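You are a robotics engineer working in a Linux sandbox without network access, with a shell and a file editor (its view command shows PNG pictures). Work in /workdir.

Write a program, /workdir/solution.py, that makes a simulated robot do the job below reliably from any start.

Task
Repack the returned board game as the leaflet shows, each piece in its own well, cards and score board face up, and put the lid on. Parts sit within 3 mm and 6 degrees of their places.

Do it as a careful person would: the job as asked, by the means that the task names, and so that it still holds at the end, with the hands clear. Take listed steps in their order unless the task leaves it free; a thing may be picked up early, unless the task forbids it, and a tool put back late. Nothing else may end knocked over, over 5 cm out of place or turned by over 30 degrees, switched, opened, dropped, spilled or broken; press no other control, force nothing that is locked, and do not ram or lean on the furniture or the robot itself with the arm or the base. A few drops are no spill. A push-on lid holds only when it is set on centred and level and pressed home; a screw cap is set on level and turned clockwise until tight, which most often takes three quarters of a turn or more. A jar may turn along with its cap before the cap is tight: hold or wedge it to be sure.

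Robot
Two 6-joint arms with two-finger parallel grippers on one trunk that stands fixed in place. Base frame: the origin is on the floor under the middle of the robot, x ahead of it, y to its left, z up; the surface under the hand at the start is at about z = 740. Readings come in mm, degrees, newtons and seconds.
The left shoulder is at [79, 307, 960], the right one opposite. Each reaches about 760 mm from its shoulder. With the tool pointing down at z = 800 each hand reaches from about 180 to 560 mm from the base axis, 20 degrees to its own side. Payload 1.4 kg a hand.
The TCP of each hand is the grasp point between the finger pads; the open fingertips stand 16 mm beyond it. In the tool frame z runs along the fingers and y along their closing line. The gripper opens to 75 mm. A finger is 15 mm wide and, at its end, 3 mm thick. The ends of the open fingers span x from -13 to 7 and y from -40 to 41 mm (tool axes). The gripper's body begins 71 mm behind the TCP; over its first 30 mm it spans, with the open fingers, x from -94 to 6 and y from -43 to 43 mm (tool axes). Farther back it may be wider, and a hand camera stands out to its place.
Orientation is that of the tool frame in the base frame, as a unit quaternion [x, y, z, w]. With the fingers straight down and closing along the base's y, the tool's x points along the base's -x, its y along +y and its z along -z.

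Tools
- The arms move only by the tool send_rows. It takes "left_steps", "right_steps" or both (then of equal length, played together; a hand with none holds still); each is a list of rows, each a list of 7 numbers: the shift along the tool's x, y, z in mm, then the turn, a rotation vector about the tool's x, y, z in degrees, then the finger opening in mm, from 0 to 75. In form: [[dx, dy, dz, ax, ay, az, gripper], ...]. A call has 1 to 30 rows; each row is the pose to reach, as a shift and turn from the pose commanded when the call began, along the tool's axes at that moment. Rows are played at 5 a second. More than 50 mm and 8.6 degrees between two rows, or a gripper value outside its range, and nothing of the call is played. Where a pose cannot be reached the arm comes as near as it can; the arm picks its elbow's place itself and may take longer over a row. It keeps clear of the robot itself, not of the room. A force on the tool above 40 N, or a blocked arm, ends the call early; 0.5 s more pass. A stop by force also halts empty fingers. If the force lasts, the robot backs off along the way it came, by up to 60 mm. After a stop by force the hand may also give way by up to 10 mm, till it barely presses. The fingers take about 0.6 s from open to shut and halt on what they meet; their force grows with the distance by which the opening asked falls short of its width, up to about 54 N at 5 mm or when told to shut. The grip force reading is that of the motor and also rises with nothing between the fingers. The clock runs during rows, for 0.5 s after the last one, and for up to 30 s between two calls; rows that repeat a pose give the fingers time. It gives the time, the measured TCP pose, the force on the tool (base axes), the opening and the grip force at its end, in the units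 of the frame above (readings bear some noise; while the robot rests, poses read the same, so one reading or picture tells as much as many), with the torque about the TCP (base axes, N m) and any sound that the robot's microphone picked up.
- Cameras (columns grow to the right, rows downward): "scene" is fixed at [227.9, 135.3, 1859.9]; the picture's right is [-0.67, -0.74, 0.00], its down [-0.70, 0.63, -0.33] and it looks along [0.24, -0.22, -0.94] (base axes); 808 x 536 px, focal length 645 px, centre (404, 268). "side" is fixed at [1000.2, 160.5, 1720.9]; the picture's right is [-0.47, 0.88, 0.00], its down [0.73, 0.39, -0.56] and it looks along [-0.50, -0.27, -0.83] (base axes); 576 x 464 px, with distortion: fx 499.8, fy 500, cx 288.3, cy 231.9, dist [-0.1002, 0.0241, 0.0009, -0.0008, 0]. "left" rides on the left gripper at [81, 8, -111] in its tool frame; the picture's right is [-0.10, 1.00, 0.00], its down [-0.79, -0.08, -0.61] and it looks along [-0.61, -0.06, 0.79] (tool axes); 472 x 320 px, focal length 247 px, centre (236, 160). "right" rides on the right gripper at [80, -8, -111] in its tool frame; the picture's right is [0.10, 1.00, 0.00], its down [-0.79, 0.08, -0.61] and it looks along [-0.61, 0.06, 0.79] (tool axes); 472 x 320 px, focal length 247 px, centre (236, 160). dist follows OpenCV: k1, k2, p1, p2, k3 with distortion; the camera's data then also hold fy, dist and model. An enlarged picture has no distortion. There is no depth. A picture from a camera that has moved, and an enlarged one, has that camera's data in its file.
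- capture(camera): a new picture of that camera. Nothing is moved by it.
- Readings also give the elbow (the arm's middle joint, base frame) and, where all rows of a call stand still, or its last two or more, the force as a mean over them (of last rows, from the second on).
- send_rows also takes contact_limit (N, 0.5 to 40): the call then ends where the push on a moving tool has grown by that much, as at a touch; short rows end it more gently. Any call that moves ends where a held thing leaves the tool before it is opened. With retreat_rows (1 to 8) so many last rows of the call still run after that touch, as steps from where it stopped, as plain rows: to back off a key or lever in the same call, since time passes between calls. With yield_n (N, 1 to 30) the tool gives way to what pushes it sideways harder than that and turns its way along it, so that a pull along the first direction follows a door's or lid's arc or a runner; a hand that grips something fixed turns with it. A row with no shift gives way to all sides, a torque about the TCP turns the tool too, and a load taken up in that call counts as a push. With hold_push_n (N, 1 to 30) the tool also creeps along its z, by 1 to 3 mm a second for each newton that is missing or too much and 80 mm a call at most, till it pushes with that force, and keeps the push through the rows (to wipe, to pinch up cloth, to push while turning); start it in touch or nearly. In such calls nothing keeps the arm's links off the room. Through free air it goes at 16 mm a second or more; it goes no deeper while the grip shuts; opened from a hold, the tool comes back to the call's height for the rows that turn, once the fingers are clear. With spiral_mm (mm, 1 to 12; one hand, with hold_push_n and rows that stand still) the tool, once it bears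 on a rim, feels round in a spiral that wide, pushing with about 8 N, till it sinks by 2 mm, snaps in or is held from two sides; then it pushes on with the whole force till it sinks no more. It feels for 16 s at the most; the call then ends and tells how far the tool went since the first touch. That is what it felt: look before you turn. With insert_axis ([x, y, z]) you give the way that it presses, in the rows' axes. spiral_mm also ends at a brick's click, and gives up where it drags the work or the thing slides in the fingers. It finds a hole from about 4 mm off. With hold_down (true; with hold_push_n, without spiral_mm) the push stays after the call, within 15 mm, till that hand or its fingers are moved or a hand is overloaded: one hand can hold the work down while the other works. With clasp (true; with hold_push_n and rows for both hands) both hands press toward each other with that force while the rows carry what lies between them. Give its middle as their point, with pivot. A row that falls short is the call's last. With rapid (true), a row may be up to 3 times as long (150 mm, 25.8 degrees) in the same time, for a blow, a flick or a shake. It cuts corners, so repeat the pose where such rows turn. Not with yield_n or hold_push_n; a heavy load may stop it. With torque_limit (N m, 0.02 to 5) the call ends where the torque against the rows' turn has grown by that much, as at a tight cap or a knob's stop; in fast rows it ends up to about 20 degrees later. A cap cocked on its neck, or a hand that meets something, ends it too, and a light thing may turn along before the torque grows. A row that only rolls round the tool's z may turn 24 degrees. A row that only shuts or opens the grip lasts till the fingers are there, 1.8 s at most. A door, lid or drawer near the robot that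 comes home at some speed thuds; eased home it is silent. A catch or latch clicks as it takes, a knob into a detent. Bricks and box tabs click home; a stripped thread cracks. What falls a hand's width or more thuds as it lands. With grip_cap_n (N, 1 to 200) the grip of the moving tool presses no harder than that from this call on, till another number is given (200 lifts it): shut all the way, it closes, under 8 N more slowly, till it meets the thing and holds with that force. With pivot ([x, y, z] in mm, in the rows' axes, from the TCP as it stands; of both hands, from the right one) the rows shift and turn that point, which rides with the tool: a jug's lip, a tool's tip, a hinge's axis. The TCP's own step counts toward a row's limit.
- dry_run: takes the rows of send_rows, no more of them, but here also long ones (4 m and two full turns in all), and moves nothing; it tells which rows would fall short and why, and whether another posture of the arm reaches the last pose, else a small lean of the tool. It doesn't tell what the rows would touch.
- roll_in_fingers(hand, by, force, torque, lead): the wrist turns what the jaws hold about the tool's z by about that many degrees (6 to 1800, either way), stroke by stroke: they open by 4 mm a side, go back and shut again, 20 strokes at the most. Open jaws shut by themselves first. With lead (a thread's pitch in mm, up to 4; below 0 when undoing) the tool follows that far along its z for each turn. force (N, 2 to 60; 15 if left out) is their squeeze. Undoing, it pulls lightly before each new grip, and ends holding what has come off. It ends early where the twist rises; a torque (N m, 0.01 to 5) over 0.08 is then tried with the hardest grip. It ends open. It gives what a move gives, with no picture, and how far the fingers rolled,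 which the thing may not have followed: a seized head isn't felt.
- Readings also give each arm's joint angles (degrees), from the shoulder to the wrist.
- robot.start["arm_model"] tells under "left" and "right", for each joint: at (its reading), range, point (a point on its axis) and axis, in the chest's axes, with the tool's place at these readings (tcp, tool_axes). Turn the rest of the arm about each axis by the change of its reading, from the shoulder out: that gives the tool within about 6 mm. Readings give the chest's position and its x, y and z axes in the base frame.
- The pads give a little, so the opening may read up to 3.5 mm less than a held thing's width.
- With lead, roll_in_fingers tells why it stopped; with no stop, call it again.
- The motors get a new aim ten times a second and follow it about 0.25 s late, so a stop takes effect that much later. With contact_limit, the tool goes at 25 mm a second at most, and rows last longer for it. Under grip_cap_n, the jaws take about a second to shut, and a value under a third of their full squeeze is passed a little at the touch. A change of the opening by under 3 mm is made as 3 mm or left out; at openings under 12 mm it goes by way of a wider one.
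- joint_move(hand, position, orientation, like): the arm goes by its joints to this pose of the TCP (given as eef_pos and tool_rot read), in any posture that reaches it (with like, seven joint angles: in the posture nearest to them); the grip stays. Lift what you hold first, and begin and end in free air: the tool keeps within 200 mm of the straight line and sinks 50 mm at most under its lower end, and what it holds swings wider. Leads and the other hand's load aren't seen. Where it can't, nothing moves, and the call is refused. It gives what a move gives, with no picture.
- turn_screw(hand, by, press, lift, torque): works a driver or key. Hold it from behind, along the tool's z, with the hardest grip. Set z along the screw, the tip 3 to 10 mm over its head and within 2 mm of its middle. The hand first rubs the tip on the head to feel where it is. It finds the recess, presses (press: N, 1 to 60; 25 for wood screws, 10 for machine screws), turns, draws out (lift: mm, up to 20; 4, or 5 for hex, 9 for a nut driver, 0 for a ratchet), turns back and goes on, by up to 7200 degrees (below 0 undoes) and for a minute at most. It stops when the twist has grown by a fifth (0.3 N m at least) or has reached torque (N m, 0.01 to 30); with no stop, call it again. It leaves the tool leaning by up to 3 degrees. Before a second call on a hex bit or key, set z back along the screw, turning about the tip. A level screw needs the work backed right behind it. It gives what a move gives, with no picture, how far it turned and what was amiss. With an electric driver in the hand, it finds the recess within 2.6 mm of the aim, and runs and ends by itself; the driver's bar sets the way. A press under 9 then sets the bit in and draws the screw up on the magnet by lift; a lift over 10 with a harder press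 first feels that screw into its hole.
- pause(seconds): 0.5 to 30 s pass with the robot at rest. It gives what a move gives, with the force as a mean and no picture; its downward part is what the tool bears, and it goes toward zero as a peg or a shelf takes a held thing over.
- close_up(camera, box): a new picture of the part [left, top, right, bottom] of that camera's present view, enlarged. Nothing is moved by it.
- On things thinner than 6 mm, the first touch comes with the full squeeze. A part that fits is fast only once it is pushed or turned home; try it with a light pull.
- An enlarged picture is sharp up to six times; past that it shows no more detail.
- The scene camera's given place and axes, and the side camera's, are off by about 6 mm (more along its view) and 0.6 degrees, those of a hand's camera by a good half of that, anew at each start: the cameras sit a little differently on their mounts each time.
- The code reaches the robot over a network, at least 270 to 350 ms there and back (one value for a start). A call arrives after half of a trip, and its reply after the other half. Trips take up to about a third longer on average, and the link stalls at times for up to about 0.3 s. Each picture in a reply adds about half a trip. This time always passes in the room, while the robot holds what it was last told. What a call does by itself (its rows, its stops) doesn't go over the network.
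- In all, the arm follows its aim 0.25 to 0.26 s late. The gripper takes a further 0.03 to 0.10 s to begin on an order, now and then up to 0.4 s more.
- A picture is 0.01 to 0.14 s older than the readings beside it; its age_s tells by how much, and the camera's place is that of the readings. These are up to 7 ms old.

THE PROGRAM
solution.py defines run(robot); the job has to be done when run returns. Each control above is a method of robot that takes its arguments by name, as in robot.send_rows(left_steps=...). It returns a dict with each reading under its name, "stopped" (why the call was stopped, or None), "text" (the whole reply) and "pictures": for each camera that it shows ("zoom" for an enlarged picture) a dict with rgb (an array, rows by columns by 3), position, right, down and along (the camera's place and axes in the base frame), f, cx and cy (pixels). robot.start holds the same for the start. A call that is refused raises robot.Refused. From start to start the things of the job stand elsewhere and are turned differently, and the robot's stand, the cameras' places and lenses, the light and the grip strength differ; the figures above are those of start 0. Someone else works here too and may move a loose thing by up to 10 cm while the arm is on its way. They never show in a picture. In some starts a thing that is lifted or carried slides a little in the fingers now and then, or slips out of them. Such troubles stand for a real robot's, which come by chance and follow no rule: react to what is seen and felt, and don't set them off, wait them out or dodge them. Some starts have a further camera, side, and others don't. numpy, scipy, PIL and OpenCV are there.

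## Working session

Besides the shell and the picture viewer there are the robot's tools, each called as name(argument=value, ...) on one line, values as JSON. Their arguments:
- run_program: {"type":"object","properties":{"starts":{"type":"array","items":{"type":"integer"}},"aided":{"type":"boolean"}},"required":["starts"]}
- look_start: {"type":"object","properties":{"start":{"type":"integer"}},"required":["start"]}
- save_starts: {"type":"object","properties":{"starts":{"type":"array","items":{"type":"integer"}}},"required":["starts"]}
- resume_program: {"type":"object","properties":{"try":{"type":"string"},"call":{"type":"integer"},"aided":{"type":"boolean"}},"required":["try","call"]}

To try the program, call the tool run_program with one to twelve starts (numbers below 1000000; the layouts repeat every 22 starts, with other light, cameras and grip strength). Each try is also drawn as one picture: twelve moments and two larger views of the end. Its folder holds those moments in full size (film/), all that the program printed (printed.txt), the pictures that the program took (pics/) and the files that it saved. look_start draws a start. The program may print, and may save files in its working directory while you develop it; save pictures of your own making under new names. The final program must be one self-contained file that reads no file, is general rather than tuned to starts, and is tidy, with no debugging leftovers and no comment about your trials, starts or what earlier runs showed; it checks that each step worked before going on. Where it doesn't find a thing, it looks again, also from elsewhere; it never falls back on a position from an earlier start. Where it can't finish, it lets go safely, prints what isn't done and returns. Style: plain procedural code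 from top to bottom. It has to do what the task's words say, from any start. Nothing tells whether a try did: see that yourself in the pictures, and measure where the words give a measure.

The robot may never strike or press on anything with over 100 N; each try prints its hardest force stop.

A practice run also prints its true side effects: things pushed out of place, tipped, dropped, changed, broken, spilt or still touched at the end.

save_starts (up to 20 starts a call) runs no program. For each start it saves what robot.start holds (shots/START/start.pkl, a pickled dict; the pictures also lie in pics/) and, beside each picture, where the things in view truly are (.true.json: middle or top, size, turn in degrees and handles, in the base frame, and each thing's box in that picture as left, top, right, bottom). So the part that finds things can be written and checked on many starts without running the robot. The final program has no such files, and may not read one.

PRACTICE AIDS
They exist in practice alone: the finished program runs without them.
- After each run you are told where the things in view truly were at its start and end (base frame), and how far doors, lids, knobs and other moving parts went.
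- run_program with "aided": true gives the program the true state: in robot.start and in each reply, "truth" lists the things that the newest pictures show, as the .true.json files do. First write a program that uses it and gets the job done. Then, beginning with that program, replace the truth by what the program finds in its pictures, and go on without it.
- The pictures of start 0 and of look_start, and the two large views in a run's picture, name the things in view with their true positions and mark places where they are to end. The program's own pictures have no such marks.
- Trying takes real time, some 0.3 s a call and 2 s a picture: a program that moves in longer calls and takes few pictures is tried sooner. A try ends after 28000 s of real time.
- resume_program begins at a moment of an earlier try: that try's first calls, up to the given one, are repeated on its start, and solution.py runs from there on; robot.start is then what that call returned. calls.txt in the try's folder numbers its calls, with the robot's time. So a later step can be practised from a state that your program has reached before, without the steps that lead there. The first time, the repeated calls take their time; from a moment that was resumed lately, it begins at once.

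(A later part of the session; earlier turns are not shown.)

```bash
cd /workdir; wc -l src/*.py; cat src/p0_head.py src/p2_things.py
```

```text
   105 src/p0_head.py
   114 src/p1_arm.py
   176 src/p2_things.py
   153 src/p3_belief.py
   348 src/p4_sight.py
   263 src/p5_motion.py
   326 src/p6_search.py
   164 src/p7_plan.py
   410 src/p8_pieces.py
   314 src/p9_box.py
    81 src/pz_run.py
  2454 total
"""Repack a board game as its leaflet shows and put the lid on.

The program finds the things in the pictures, measures how far the arms and
cameras lie from their readings, pulls the box within reach of both hands, sets
each piece into its well under the eye of the hand camera, and lifts the lid on
between both hands. Every step is checked, and is done again if it went wrong.

Lengths are in mm and angles in radians. Poses are 4x4 matrices.
"""
from contextlib import suppress
from itertools import islice, product
from types import SimpleNamespace as Record

import cv2
import numpy as np
from numpy.linalg import inv, norm
from scipy.linalg import block_diag
from scipy.spatial.transform import Rotation

DEG = np.pi / 180
TABLE = 740.0
HANDS = {"left": 1, "right": -1}
X, Y, Z = 0, 1, 2


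class Trouble(Exception):
    """A step did not work out: look again and start it afresh."""


class Slid(Trouble):
    """A piece has slid in the fingers: the step has to be planned anew."""


# ---------------------------------------------------------------- geometry

def shift(x=0.0, y=0.0, z=0.0):
    pose = np.eye(4)
    pose[:3, 3] = x, y, z
    return pose


def turn(axis, angle):
    """The pose, or stack of poses, that turns about an axis."""
    angle = np.asarray(angle, float)
    pose = np.tile(np.eye(4), angle.shape + (1, 1))
    i, j = (axis + 1) % 3, (axis + 2) % 3
    pose[..., i, i] = pose[..., j, j] = np.cos(angle)
    pose[..., j, i] = np.sin(angle)
    pose[..., i, j] = -np.sin(angle)
    return pose


def on_table(x, y, yaw=0.0):
    return shift(x, y, TABLE) @ turn(Z, yaw)


def raised(pose, height):
    return shift(z=height) @ pose


def carry(pose, points):
    """Points of a frame, as seen from outside it."""
    return np.asarray(points, float) @ np.swapaxes(pose[..., :3, :3], -1, -2) + pose[..., None, :3, 3]


def as_step(pose):
    """A pose as six numbers: its shift and its rotation vector."""
    return np.r_[pose[:3, 3], Rotation.from_matrix(pose[:3, :3]).as_rotvec()]


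def as_pose(step):
    pose = shift(*step[:3])
    pose[:3, :3] = Rotation.from_rotvec(step[3:]).as_matrix()
    return pose


def adjoint(pose):
    """Carries a small step from inside a frame to outside it."""
    axes = pose[:3, :3]
    return np.block([[axes, np.cross(pose[:3, 3], axes.T).T], [np.zeros((3, 3)), axes]])


def between(start, end, mm, degrees):
    """Poses on the straight way from start (left out) to end, in steps no longer than given."""
    step = as_step(inv(start) @ end)
    count = int(max(1, np.ceil(norm(step[:3]) / mm), np.ceil(norm(step[3:]) / (degrees * DEG))))
    return [start @ as_pose(step * k / count) for k in range(1, count + 1)]


def yaw_of(pose):
    return np.arctan2(-pose[0, 1], pose[1, 1])


def wrapped(angle):
    return (angle + np.pi) % (2 * np.pi) - np.pi


def ramp(value, zero, one):
    return np.clip((value - zero) / (one - zero), 0, 1)


def around(count, span=2 * np.pi):
    return np.arange(count) * span / count


# ---------------------------------------------------------------- the game

BOX_X, BOX_Y, BOX_TOP, WALL = 110.0, 75.0, 48.0, 2.0
INSERT_TOP, FENCE_TOP, WELL_GAP = 22.0, 45.0, 1.2
LID_SIZE = np.array([226.0, 156, 32])
EVERY_WAY, LYING, UPSIDE_DOWN = turn(Z, around(24)), turn(Y, 90 * DEG), turn(Y, 180 * DEG)
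PIP_SPOTS = np.array([(4.14 * i, 4.14 * j, 9) for i in (-1, 0, 1) for j in (-1, 0, 1)])


def block(x, y, z, rounding=0.0):
    """The corner points of a block about the origin."""
    corners = np.array([(i, j, k) for i in (-1, 1) for j in (-1, 1) for k in (-1, 1)])
    if not rounding:
        return corners * (x / 2, y / 2, z / 2)
    ways = np.array([(i, j, k) for i in range(3) for j in range(3) for k in range(3)][1:], float)
    ways = np.unique(np.round(ways / norm(ways, axis=1)[:, None], 3), axis=0)
    return (corners[:, None] * (np.array([x, y, z]) / 2 - rounding + rounding * ways)).reshape(-1, 3)


def lathe(profile):
    """The points of a round body, from pairs of radius and height."""
    angles = around(40)
    return np.vstack([np.c_[r * np.cos(angles), r * np.sin(angles), np.full(40, z)] for r, z in profile])


def new_thing(name, size, parts, **more):
    """Parts are convex and make the outline; marks are flat colours, and lines printed frames, on top of them.

    Rests are the ways in which the thing lies on a table, turns the ways in which it looks the same.
    A grip is the tool's pose in the thing's frame with the width between the pads. The swivel tells by how many
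    degrees the thing may tip sideways between the pads.
    """
    size = np.array(size, float)
    thing = Record(name=name, size=size, parts=parts, marks=[], lines=[], solids=[(np.zeros(3), size / 2)],
                   rests=[shift(z=size[2] / 2)], turns=np.eye(4)[None], grips=[], seat=None, rim=INSERT_TOP,
                   die=False, swivel=0.7, found=False, holder=None, packed=False, doubted=False,
                   tries=0, failures=0, support=0)
    thing.__dict__.update(more)
    thing.round = len(thing.turns) >= len(EVERY_WAY)
    return thing


def grips(height, widths, tilts=(-20, -10, 0, 10, 20, 32, 42, 49, 54.5, 58.5)):
    """Grips with the pads at a height, for each pair of yaw and width and each tilt."""
    return [(shift(z=height) @ turn(Z, yaw * DEG) @ turn(Y, -tilt * DEG) @ DOWN @ shift(*-PAD), width)
            for yaw, width in widths for tilt in tilts]


def lying_grips(height, width, tilts):
    """Grips on a round thing that lies on its side, with the pads just above its axis."""
    return [(shift(-2.7) @ pose, width) for pose, width in grips(height, [(0, width)], tilts)]


def new_cards(colour, x):
    return new_thing(colour + " cards", (66, 45, 18), [(block(66, 45, 18, 0.8), colour)], seat=shift(x, 32, 23),
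                     lines=[(block(60.2, 39.2, 3.6, 1.8) * (1, 1, 0) + (0, 0, 9), "white")],
                     turns=turn(Z, around(2)), grips=grips(5, [(0, 45), (90, 66)]))


def new_tub():
    parts = [(lathe([(18, 5.6), (18, 11.8), (16.8, 13)]), "yellow"), (lathe([(17, -13), (17.8, -12), (17.8, 5.6)]), "grey")]
    from_below = [(UPSIDE_DOWN @ pose, width) for pose, width in grips(7, [(0, 36)], (0, 30, 55))]
    return new_thing("tub", (36, 36, 26), parts, seat=shift(78, 32, 19), turns=EVERY_WAY,
                     rests=[shift(z=13), raised(LYING, 18), raised(UPSIDE_DOWN, 13)],
                     grips=grips(9.5, [(0, 36)]) + lying_grips(2, 36, (66, 90, 114, 135)) + from_below)


def new_timer():
    caps = [(lathe([(11, 28 * s), (11, 34.3 * s), (10.3, 35 * s)]), "mint") for s in (1, -1)]
    sideways = lying_grips(0, 21, (70, 80, 90, 100, 110, 122, 134, 144))
    return new_thing("timer", (22, 22, 70), caps + [(lathe([(10, -28), (10, 28)]), None)],
                     rests=[shift(z=35), raised(LYING, 11)], seat=shift(62, -17, 21) @ LYING,
                     turns=np.concatenate([EVERY_WAY, EVERY_WAY @ UPSIDE_DOWN]),
                     grips=grips(0, [(0, 21)], (54, 58)) + grips(20, [(0, 21)]) + sideways)


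def pips(spots):
    return [(lathe([(1.62, 0)]) + spot, "white") for spot in spots]


def new_die(name, x):
    return new_thing(name, (18, 18, 18), [(block(18, 18, 18, 1.7), "red")], seat=shift(x, -50, 22),
                     turns=turn(Z, around(4)), grips=grips(5, [(0, 18)]),
                     marks=pips(PIP_SPOTS[::2]), die=True)


def new_pawn(colour, x):
    head = [(7 * np.sin(a), 8.6 - 7.4 * np.cos(a)) for a in np.linspace(0.3, np.pi, 12)]
    profiles = [[(8.8, -16), (9, -12), (8.4, -10.5), (6.4, -7)], [(6.4, -7), (5.1, -3)], [(5.1, -3), (4.4, 4)], head]
    from_below = [(UPSIDE_DOWN @ pose, width) for pose, width in grips(13, [(0, 18)], (-15, 0, 20, 42, 55))]
    return new_thing(colour + " pawn", (18, 18, 32), [(lathe(p), colour) for p in profiles], seat=shift(x, -43, 21),
                     rests=[shift(z=16), raised(turn(Y, 96 * DEG), 7.6)], turns=EVERY_WAY, swivel=9,
                     grips=grips(9, [(0, 14)]) + lying_grips(8.6, 14, (67, 80, 96, 112, 128, 144)) + from_below)


def new_board():
    stripes = [(block(184, 7, 0) + (0, y, 6), colour)
               for y, colour in ((15, "red"), (5, "yellow"), (-5, "green"), (-15, "blue"))]
    return new_thing("score board", (200, 50, 12), [(block(200, 50, 12, 1.4), "tan")], marks=stripes,
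                     lines=[stripes[0], stripes[3]], seat=shift(0, 32, 38), rim=FENCE_TOP, grips=grips(3.5, [(0, 50), (180, 50)]))


def new_lid():
    marks = [(block(226, 84, 0) + (0, 36, 16), "tan"), (block(226, 72, 0) + (0, -42, 16), "teal")]
    return new_thing("lid", LID_SIZE, [(block(*LID_SIZE), "teal"), (block(226, 156, 0) + (0, 0, 16), "tan")], marks=marks,
                     seat=shift(z=BOX_TOP + WALL - LID_SIZE[2] / 2), rim=BOX_TOP)


def box_walls(thickness):
    """The blocks that stand above the insert: the walls, made thick outwards, and the fence of the score board."""
    half, walls = thickness / 2, []
    for s in (1, -1):
        walls += [((s * (BOX_X - WALL + half), 0, BOX_TOP / 2), (half, BOX_Y, BOX_TOP / 2)),
                  ((0, s * (BOX_Y - WALL + half), BOX_TOP / 2), (BOX_X, half, BOX_TOP / 2)),
                  ((s * 104, 32, 34), (3, 31, 12)), ((s * 98, 3.8, 34), (8, 2.6, 12)), ((s * 98, 60.2, 34), (8, 2.6, 12))]
    return np.array(walls, float)


def new_box():
    """The box's frame lies in the middle of its floor, y towards the wells of the cards."""
    insert = np.array([(0, 0, INSERT_TOP / 2), (BOX_X - WALL, BOX_Y - WALL, INSERT_TOP / 2)])
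    shell = block(2 * BOX_X, 2 * BOX_Y, BOX_TOP) + (0, 0, BOX_TOP / 2)
    walls = [(x, s * (BOX_Y - 1), 0) for s in (1, -1) for x in (-60, 0, 60)] + [(s * (BOX_X - 1), -35, 90) for s in (1, -1)]
    pinches = [(shift(x, y) @ pose, width) for x, y, yaw in walls
               for pose, width in grips(38, [(yaw, WALL), (yaw + 180, WALL)], (-15, 0, 15, 30, 45))]
    return new_thing("box", (2 * BOX_X, 2 * BOX_Y, BOX_TOP), [(shell, "teal")], rests=[np.eye(4)], grips=pinches,
                     solids=[insert, *box_walls(WALL)])


def new_pieces():
    """What goes into the box, in the leaflet's order."""
    pawns = [new_pawn(colour, x) for colour, x in (("green", -85), ("red", -54), ("blue", -23), ("yellow", 8))]
    return [new_cards("orange", -64), new_cards("purple", 14), new_tub(), new_timer(),
            new_die("first die", 46), new_die("second die", 82), *pawns, new_board()]


def nearest_turn(thing, pose, like):
    """Of the poses in which a thing looks just as it does at one, that which is turned most like another."""
    poses = pose @ thing.turns
    return poses[np.argmax((poses[:, :3, :3] * like[:3, :3]).sum((1, 2)))]


def extent(thing, pose):
    """The least and the greatest coordinates of a thing at a pose."""
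    points = carry(pose, np.vstack([points for points, _ in thing.parts]))
    return points.min(0), points.max(0)


def rectangle_edge(x, y, z, half_x, half_y):
    """Points round a level rectangle, each with its outward direction."""
    rows = []
    for out, along, depth, length in (((1, 0), (0, 1), half_x, half_y), ((0, 1), (1, 0), half_y, half_x)):
        places = np.linspace(3 - length, length - 3, int(length / 2) + 1)
        rows += [(x + s * depth * out[0] + t * along[0], y + s * depth * out[1] + t * along[1], z,
                  s * out[0], s * out[1], 0) for s in (1, -1) for t in places]
    return np.array(rows)


def box_edges(pieces):
    """Edge points of the box, and their kinds: 0 a well's rim, 1 the wall's foot inside,
    2 and 3 the wall's top inside and outside, 4 the wall's foot outside."""
    wells = []
    for piece in pieces[:-1]:
        low, high = extent(piece, piece.seat)
        (x, y, _), (half_x, half_y, _) = (low + high) / 2, (high - low) / 2 + WELL_GAP
        if piece.round and piece.seat[2, 2] > 0.5:
            angles = around(int(2 * half_x) + 4)
            out = np.c_[np.cos(angles), np.sin(angles), 0 * angles]
            wells.append(np.c_[out * half_x + (x, y, INSERT_TOP), out])
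        else:
            wells.append(rectangle_edge(x, y, INSERT_TOP, half_x, half_y))
    groups = [np.vstack(wells)] + [rectangle_edge(0, 0, z, BOX_X - inset, BOX_Y - inset)
                                   for z, inset in ((INSERT_TOP, WALL), (BOX_TOP, WALL), (BOX_TOP, 0), (0, 0))]
    return np.vstack(groups), np.concatenate([np.full(len(group), k) for k, group in enumerate(groups)])
```

```bash
cd /workdir; cat src/p8_pieces.py
```

```text
# ---------------------------------------------------------------- keeping things in sight

def find_again(w, view, thing, reach):
    """Matches and fits a thing that lies within reach of where it was; tells whether it is there."""
    pose, cov = pose_of(w, thing), w.cov.copy()
    on_mat = is_on_mat(thing, pose)
    matches = match(w, view, thing, [pose], reach, facing=True, ground="any")[:1]
    if on_mat:
        matches.append(best_match(w, view, thing, rest_of(thing, pose), pose, reach))

    def fit_from(start, need=np.inf):
        moved = as_step(inv(pose) @ start)
        w.cov = cov.copy()
        loosen(w, thing, (flat_spread if on_mat else spread)(max(2, norm(moved[:3]) - 8), max(3, norm(moved[3:]) / DEG - 8)))
        return fit(w, view, thing, start, 6 if thing.size.max() > 100 else 3.5, need)

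    starts = [nearest_turn(thing, start, pose) for score, start in matches if score > 0.2] + [pose]
    dbg("  again", thing.name, [round(m[0], 2) for m in matches], [round(float(fit_from(s)), 2) for s in starts])  #DBG
    return fit_from(max(starts, key=fit_from), 0.55) >= 0.55


def follow(w, view, thing, need=0.55):
    """Fits a thing that should lie where it was, but may have been pushed."""
    if fit(w, view, thing, need=need, surprise=5) >= need:
        return True
    loosen(w, thing, flat_spread(4, 2) if is_on_mat(thing, pose_of(w, thing)) else spread(3, 4))
    return fit(w, view, thing, reach=5, need=need) >= need or find_again(w, view, thing, 30)


def see(w, camera, thing, margin=8.0):
    if not follow(w, view_of(w, camera, thing, margin), thing):
        thing.found = False
        raise Trouble("the %s is not where it was" % thing.name)
    if thing is w.box:
        follow_box(w)


def follow_held(w, view, piece, need, looseness=1):
    """Fits a piece that should sit in the fingers as it did, and gives the share that fits."""
    if w.arms[piece.holder].width < piece.width / 2:
        raise Trouble("the %s has slipped out of the fingers" % piece.name)
    loosen(w, piece, spread((0.2, 0.1, 0.4), (max(0.2, piece.swivel / 12), 0.8, 0.2)) * looseness)
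    return fit(w, view, piece, need=need, surprise=4)


def see_held(w, piece):
    """Looks, well above all else, how a piece sits in the fingers, and raises Slid if that has changed much."""
    hand, held, at = piece.holder, w.value[piece.name], w.index[piece.name]
    view = view_of(w, hand, piece, 14)
    share, support = follow_held(w, view, piece, np.inf), piece.support
    cov, values, pads = w.cov.copy(), dict(w.value), tool_pose(w, hand) @ shift(*PAD)
    slides = [pads @ shift(0, 0, mm) @ turn(Y, degrees * DEG) @ turn(X, aside * DEG) @ shift(*-PAD) @ held
              for aside in (0, -12, 12) if abs(aside) < 2 * piece.swivel
              for degrees in (0, -12, 12, -26, 26) for mm in (0, 4, -4, 8, 12)]
    best_start(w, view, piece, slides[:1 if share >= 0.72 else None], spread((3, 0.3, 3), (piece.swivel, 10, 0.7)), 2.5)
    better = fit(w, view, piece)
    moved = as_step(inv(held) @ w.value[piece.name])
    beyond_doubt = moved @ inv(cov[at, at] + w.cov[at, at]) @ moved > 3.5 ** 2
    slid = as_step(shift(*-PAD) @ w.value[piece.name] @ inv(held) @ shift(*PAD))
    dbg("  slide?", round(share, 2), round(better, 2), support, piece.support, slid / spread(1, 1), np.sqrt(moved @ inv(cov[at, at] + w.cov[at, at]) @ moved).round(1))  #DBG
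    if better < 0.55 or piece.support < support * (0.97 if beyond_doubt and share >= 0.72 else 1.18):
        w.cov, w.value = cov, values
        if fit(w, view, piece, need=0.35, surprise=4) < 0.35:
            raise Trouble("the %s is not seen in the fingers" % piece.name)
    elif np.abs(slid / spread(2, 4)).max() > 1:
        dbg("SLID", slid / spread(1, 1))  #DBG
        raise Slid("the %s has slid in the fingers" % piece.name)


def read_pips(w, view, die):
    """Notes which face a die shows, if that is plain; its pips tell well how it sits in the fingers."""
    pose = inv(camera_belief(w, view.camera)[0]) @ pose_of(w, die)
    spots = np.vstack([PIP_SPOTS, PIP_SPOTS[[0, 2, 6, 8]] * (0.5, 0.5, 1)])
    rgb = sample(view, project(view, carry(pose, spots))[None])[0] + 1
    paleness = rgb.min(1) / rgb.max(1)
    paleness = paleness[:9] - np.median(paleness[9:])
    shown = paleness > 0.55 * paleness.max()
    if shows_top(view, pose) and paleness.max() > 0.2 and shown.sum() <= 6 and (shown == shown[::-1]).all():
        die.lines = pips(PIP_SPOTS[shown])


def locate(w, hand, thing):
    """Makes sure that nothing has been moved, and finds a thing exactly from the hand above it."""
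    w.overview = take_view(w, "scene")
    gone = [other for other in w.things if other.found and not other.packed and not still_there(w, other)]
    view = view_of(w, hand, thing, 24)
    if thing.die:
        thing.lines = []
    if gone or not find_again(w, view, thing, 22):
        for other in gone or [thing]:
            other.found = False
        thing.doubted = not gone and thing.size.max() < 100
        raise Trouble("the %s is not where it was" % (gone or [thing])[0].name)
    if thing.die:
        read_pips(w, view, thing)


# ---------------------------------------------------------------- dragging things over the mat

# In which parts of its way a thing is shifted along x, shifted along y, and turned.
TIMINGS = [((0, 1), (0, 1), (0, 1)), ((0, 0.6), (0.4, 1), (0, 1)), ((0, 0.5), (0, 0.5), (0.5, 1)),
           ((0.5, 1), (0.5, 1), (0, 0.5)), ((0, 0.7), (0, 0.7), (0.3, 1)), ((0, 1), (0, 1), (0.5, 0.95)),
           ((0, 0.35), (0.3, 1), (0.3, 0.7))]
# How far below a thing's top the fingertips aim, to hold it by friction.
PUSH = 14.0


def ground_way(start, place, spin, timing):
    shares = ramp(np.linspace(0, 1, 50)[:, None], *np.transpose(timing))
    way = turn(Z, spin * shares[:, 2]) @ shift(*-start[:3, 3]) @ start
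    way[:, :3, 3] = start[:3, 3] + np.r_[place - start[:2, 3], 0] * shares
    return way


def is_hit(thing, way, solids, margin):
    """Whether a thing that is dragged along a way comes nearer to a solid than the margin, and than it is."""
    balls = footprint(thing)
    return any(gap.min() < min(margin, gap[0] - 1) for gap in (clearance(way, balls, [solid]) for solid in solids))


def dragging_plan(w, thing, way, grips, opening, slack=0.0):
    """The hand and the grip that take a thing farthest along a way, and how many of its poses they reach."""
    options, least = [], len(way) / (8 if thing is w.box else 1.5)
    for hand in HANDS:
        costs = strain(w, hand, way @ np.array(grips)[:, None], slack)
        for grip, cost in zip(grips, costs):
            reached = int(np.argmin(np.r_[np.isfinite(cost), False]))
            if reached:
                options += [(cost[:end].max() + 2 * (1 + grip[2, 2]) + 8 * (1 - end / len(way)), hand, grip, end)
                            for end in {reached, reached * 4 // 5, reached // 2} if end > least]
    held = [thing] + [piece for piece in w.pieces if piece.packed and thing is w.box]
    others, balls = obstacles(w, held), hand_points(opening)
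    for _, hand, grip, end in possible(options)[:150]:
        tools = way[:end] @ grip
        ways = approach(tools[[0, -1]], REACH_IN)
        if (np.isfinite(strain(w, hand, ways, slack)).all() and clearance(ways[0], balls, solids_of(w, held)).min() > -0.5
                and clearance(np.concatenate([tools, *ways]), balls, others).min() > 6 - 1.5 * slack):
            return hand, grip, end
    return None


def top_grips(thing, inset=None):
    """Tool poses in a thing's frame with the fingertips on its top: at its middle, or by an inset within its near edges."""
    poses = []
    for yaw in around(24):
        place = np.sign(np.round([np.cos(yaw), np.sin(yaw)], 3)) * (inset - thing.size[:2] / 2) if inset else (0, 0)
        poses += [shift(*place, thing.size[2] / 2) @ turn(Z, yaw) @ turn(Y, -tilt * DEG) @ DOWN @ shift(-FINGER_FRONT, 0, -16)
                  for tilt in (10, 22, 34)]
    return poses


def drag(w, thing, ways, grips, opening, push=0):
    """Slides a thing along the first of some ways that a hand can follow, and tells whether there was one.

    The fingers pinch the thing or, given a push in mm, bear on its top.
    """
    for slack, way in product((0, SLACK), ways):
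        plan = dragging_plan(w, thing, way, grips, opening, slack)
        if plan:
            break
    else:
        return False
    hand, grip, end = plan
    dbg("DRAG", thing.name, hand, end, way[0][:2, 3], way[end - 1][:2, 3], round(yaw_of(way[end - 1]) / DEG), grip[:3, 3], round(yaw_of(grip) / DEG), np.degrees(np.arccos(-grip[2, 2])).round())  #DBG
    take_over(w, hand)
    w.arms[hand].opening = opening
    travel(w, hand, approach(way[0] @ grip, REACH_IN)[-1])
    locate(w, hand, thing)
    for distance in (22, 3 * bool(push)):
        start = nearest_turn(thing, pose_of(w, thing), way[0])
        close_in(w, hand, shift(*PAD), approach(start @ grip, [distance])[0] @ shift(*PAD), 1.8, 2, pace=8)
        if distance > 3:
            see(w, hand, thing)
    thing.found = False
    tools = [tool_pose(w, hand)]
    if push:
        tools += between(tools[-1], raised(start @ grip, -push), 4, 3)
    else:
        set_fingers(w, hand, 0, 3, grip_cap_n=45 if thing is w.box else GRIP_FORCE)
    for pose in way[end - 1:2:-4][::-1]:
        tools += between(tools[-1], raised(pose @ grip, -push), 9, 4)
    lead(w, {hand: tools[1:]}, 3)
    if not push:
        close_in(w, hand, inv(grip), way[end - 1], (5, 5, 50), (90, 90, 2), 2)
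        set_fingers(w, hand, opening, 2)
    slide(w, hand, approach(tool_pose(w, hand), REACH_IN)[-1], 10)
    park(w, hand)
    suppose(w, thing, way[end - 1], flat_spread(15, 8))
    thing.found = find_again(w, view_of(w, "scene", thing, 50), thing, 45)
    dbg("DRAGGED", thing.found, pose_of(w, thing)[:2, 3], round(yaw_of(pose_of(w, thing)) / DEG))  #DBG
    if not thing.found:
        survey(w)
    follow_box(w)
    return True


def drag_nearer(w, thing):
    """Slides a thing that lies far out towards the robot, held anyhow, and tells whether it could."""
    start = pose_of(w, thing)
    away = min((start[:2, 3] - shoulder(hand)[:2] for hand in HANDS), key=norm)
    if norm(away) < 540 or not is_on_mat(thing, start):
        return False
    ways = [ground_way(start, start[:2, 3] - turn(Z, aside * DEG)[:2, :2] @ away * length / norm(away), 0, TIMINGS[0])
            for length in (90, 50) for aside in (0, -25, 25, -50, 50)]
    ways = [way for way in ways if not is_hit(thing, way, obstacles(w, [thing])[1:], 20)]
    pinches = [inv(start) @ shift(*start[:3, 3]) @ pose @ shift(z=-back) for back in (0, 4)
               for pose, _ in grips(5, [(yaw, 0) for yaw in range(-90, 91, 10)], (32, 42, 49, 54.5, 58.5))]
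    return (drag(w, thing, ways, pinches, min(norm(thing.size[:2]) + OPEN_TO_GRIP, 75))
            or thing.size.max() > 100 and drag(w, thing, ways, top_grips(thing, 20), 14, PUSH))


# ---------------------------------------------------------------- handling the pieces

GRIP_FORCE = 25
CARRY_HEIGHT = BOX_TOP + 14


def pick_up(w, hand, piece, grip):
    take_over(w, hand)
    w.arms[hand].opening = opening_for(w, piece, pose_of(w, piece), grip)
    tool = way_to_thing(w, hand, piece, pose_of(w, piece), grip)[1] @ grip[0]
    travel(w, hand, approach(tool, REACH_IN)[-1])
    locate(w, hand, piece)
    cost, pose = way_to_thing(w, hand, piece, pose_of(w, piece), grip, true_joints(w, hand, tool), SLACK)
    if not np.isfinite(cost):
        raise Trouble("the %s cannot be gripped as planned" % piece.name)
    seize = inv(pose_of(w, piece)) @ pose @ grip[0]
    above = extent(piece, pose)[1][2] + 4 - carry(pose @ grip[0], [(0, 0, 16)])[0, 2]
    for distance, mm in ((min(above / 0.88, 40), 2.0), (0, 1.5), (0, 1.2)):
        goal = approach(pose_of(w, piece) @ seize, [distance])[0]
        close_in(w, hand, shift(*PAD), goal @ shift(*PAD), mm, 1.5, pace=8 if distance else 4)
        if mm > 1.2:
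            see(w, hand, piece)
    # The shutting fingers push the piece to their middle and turn it square with their pads.
    off = as_step(shift(*-PAD) @ inv(tool_pose(w, hand)) @ pose_of(w, piece) @ seize @ shift(*PAD))
    dbg("  grip error", off / spread(1, 1))  #DBG
    held = shift(*PAD) @ as_pose(off * (1, 0, 1, 0, 1, 0)) @ shift(*-PAD) @ inv(seize)
    set_fingers(w, hand, 0, 3, grip_cap_n=GRIP_FORCE)
    dbg("  width", w.arms[hand].width, grip[1])  #DBG
    if abs(w.arms[hand].width - grip[1] + 1) > 4.5:
        piece.found = False
        raise Trouble("the fingers missed the %s" % piece.name)
    suppose(w, piece, tool_pose(w, hand) @ held, spread((1, 0.35, 1), (1, 2, 0.7)), hand)
    piece.width = grip[1]
    slide(w, hand, approach(tool_pose(w, hand), [22], is_in_box(w, pose))[0], 6, 0)
    rise(w, hand, CARRY_HEIGHT)


def grip_on(w, piece):
    return inv(w.value[piece.name]), piece.width


def despite_slides(w, step, piece, *details):
    """Does a step with a piece that is held, and begins it anew when the piece slides in the fingers."""
    for _ in range(5):
        try:
            see_held(w, piece)
            return step(w, piece, *details)
        except Slid:
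            rise(w, piece.holder, CARRY_HEIGHT)
            if piece.name == "tub" and is_in_box(w, raised(pose_of(w, piece), -CARRY_HEIGHT)):
                # Its pale body, which tells how it leans, stands out only against the mat.
                swing(w, piece.holder, WAITING)
                loosen(w, piece, spread((2, 0, 2), (0, 8, 0)))
    raise Trouble("the %s keeps sliding in the fingers" % piece.name)


def release(w, piece, rest, doubt):
    """Opens the fingers a little, and draws the hand back from a piece that should come to rest at a pose."""
    hand = piece.holder
    set_fingers(w, hand, piece.width + OPEN_TO_RELEASE, 2)
    suppose(w, piece, rest, doubt)
    tool = tool_pose(w, hand)
    lead(w, {hand: between(tool, approach(tool, [38])[0], 6, 2)})


def put_down(w, piece, place, watch=True):
    """Sets a piece that is held down on the mat."""
    hand = piece.holder
    cost, place, tool = way_to_rest(w, hand, piece, place, grip_on(w, piece), LEANS_AT_NEED, SLACK)
    if not np.isfinite(cost):
        raise Trouble("the %s cannot be put down as planned" % piece.name)
    travel(w, hand, approach(tool, [CARRY_HEIGHT])[0])
    if watch:
        see_held(w, piece)
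    close_in(w, hand, shift(*PAD), approach(tool, [8])[0] @ shift(*PAD), 1.5, 1.5, pace=8)
    drop = extent(piece, pose_of(w, piece))[0][2] - TABLE + 2.5
    for _ in range(3):
        start = tool_pose(w, hand)
        lead(w, {hand: between(start, raised(start, -drop), 2, 2)})
        dbg("  touch", drop, (start - tool_pose(w, hand))[2, 3], w.arms[hand].force)  #DBG
        if (start - tool_pose(w, hand))[2, 3] < drop - 1.5:
            break
        drop = 3.5
    release(w, piece, shift(*(pose_of(w, piece) - place)[:2, 3]) @ place, flat_spread(2, 3))
    see(w, hand, piece, 24)


def lay_down(w, piece):
    """Puts a piece that is held back on the mat, however it may sit in the fingers."""
    plans = possible(plan for rest in piece.rests
                     for plan in resting_plans(w, piece, piece.holder, grip_on(w, piece), rest, leans=LEANS_AT_NEED))
    if not plans:
        raise Trouble("there is no place to put the %s down" % piece.name)
    put_down(w, piece, plans[0][1], False)


def insert(w, piece):
    """Lowers a piece that is held into its well, watching both, and lets it go there."""
    hand = piece.holder
    cost, free = way_to_seat(w, hand, piece, grip_on(w, piece), pose_of(w, w.box), SLACK)
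    if not np.isfinite(cost):
        raise Trouble("the %s is not held so that it can go into its well" % piece.name)
    low, high = extent(piece, free)
    depth = piece.rim - low[2]
    turns = np.array([2, 2, np.degrees(1 / (high - low)[:2].max())]).clip(0.4, 2)

    def steer(height, aside=(0, 0), mm=0.0, tries=1, pace=1.5):
        goal = pose_of(w, w.box) @ shift(*aside, depth + height) @ free
        close_in(w, hand, w.value[piece.name], goal, mm, turns, tries, pace)

    def look(touched=False):
        """Where the piece is against the mouth of its well."""
        view = view_of(w, hand, piece, 22)
        if follow_held(w, view, piece, 0.35) < 0.35 and not (touched and follow_held(w, view, piece, 0.5, 4) >= 0.5):
            dbg("SLID? lost")  #DBG
            raise Slid("the %s has slid in the fingers" % piece.name)
        if fit(w, view, w.box, need=0.6, surprise=5) < 0.6:
            see(w, hand, w.box)
        if piece.size.max() > 100:
            # The ends of a long piece lie out of the hand camera's view.
            view = view_of(w, "scene", w.box, 15)
            fit(w, view, w.box, need=0.5, surprise=5)
            loosen(w, piece, spread((2, 0, 0), 0))
            fit(w, view, piece, reach=5, need=0.5, surprise=5)
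        dbg("  look", as_step(inv(free) @ inv(pose_of(w, w.box)) @ pose_of(w, piece))[3:] / DEG, (inv(pose_of(w, w.box)) @ pose_of(w, piece) - free)[:3, 3] - (0, 0, depth), w.arms[hand].force)  #DBG
        return (inv(pose_of(w, w.box)) @ pose_of(w, piece) - free)[:3, 3] - (0, 0, depth)

    travel(w, hand, raised(pose_of(w, w.box) @ free, CARRY_HEIGHT - low[2]) @ inv(w.value[piece.name]))
    see_held(w, piece)
    see(w, hand, w.box)
    steer(9, mm=2.0, tries=2, pace=8)
    see(w, hand, w.box)
    toward = (inv(pose_of(w, w.box)) @ tool_pose(w, hand))[:2, 0]
    for aside in np.array([0, 0, 1.0, -1.0, 0, 2.0, -2.0])[:, None] * toward:
        for _ in range(3):
            steer(2.5, aside, (0.7, 0.7, 1.2), 3, 3)
            if np.abs(look()[:2] - aside).max() < 0.9:
                break
        for height in (-1, -5):
            steer(max(height, -depth - 1), aside)
        if look(True)[2] < max(-2.8, 1.2 - depth):
            break
    else:
        raise Trouble("the %s does not go into its well" % piece.name)
    for _ in range(2):
        steer(-depth - 1, aside, (3, 3, 2.2), 1, 2)
    release(w, piece, pose_of(w, piece), spread(2, 4))
    see(w, hand, w.box)
    if not is_seated(w, hand, piece):
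        raise Trouble("the %s has not settled in its well" % piece.name)


def set_aside(w, piece, entries, keep_clear=(), limit=np.inf):
    """Moves a piece to a better place on the mat, if one is found at a cost under the limit."""
    cost, hand, grip, place = staging_plan(w, piece, entries, keep_clear)
    dbg("STAGE", piece.name, round(cost, 1), hand, None if place is None else place[:3, 3])  #DBG
    if cost < limit:
        pick_up(w, hand, piece, grip)
        despite_slides(w, put_down, piece, place)
    return cost < limit


def make_room(w, piece, keep_clear=()):
    """Moves the nearest neighbour away from a piece that cannot be gripped."""
    place = pose_of(w, piece)[:3, 3]
    others = possible((gaps(place, solids_of(w, [other])[0]), other) for other in w.pieces
                      if other is not piece and not other.packed)
    for distance, other in others:
        if distance < 190 and set_aside(w, other, [], list(keep_clear) + [(shift(*place), np.full(3, 190.0))]):
            return
    piece.found, piece.doubted = False, piece.size.max() < 100
    raise Trouble("no hand can grip the %s" % piece.name)


def pack(w, piece):
    """Takes a piece one step towards its well."""
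    entries = ways_in(w, piece, pose_of(w, w.box))
    cost, hand, grip = direct_plan(w, piece, pose_of(w, piece), entries)
    dbg("PACK", piece.name, round(cost, 1), hand, grip and np.degrees(np.arccos(-(piece.seat @ grip[0])[2, 2])).round())  #DBG
    if cost > 3 and set_aside(w, piece, entries, limit=cost - 1):
        return
    if not np.isfinite(cost):
        return drag_nearer(w, piece) or make_room(w, piece)
    pick_up(w, hand, piece, grip)
    despite_slides(w, insert, piece)


def inspect(w, pieces):
    """Looks once more whether pieces lie in their wells, before they are covered."""
    sides = []
    for _ in range(3):
        hand = look_from_new_side(w, np.mean([pose_of(w, piece)[:3, 3] for piece in pieces], 0) + (0, 0, 18), sides)
        see(w, hand or "scene", w.box)
        pieces = [piece for piece in pieces if not is_seated(w, hand or "scene", piece)]
        if not pieces:
            return
    raise Trouble("the %s is no longer in its well" % pieces[0].name)
```

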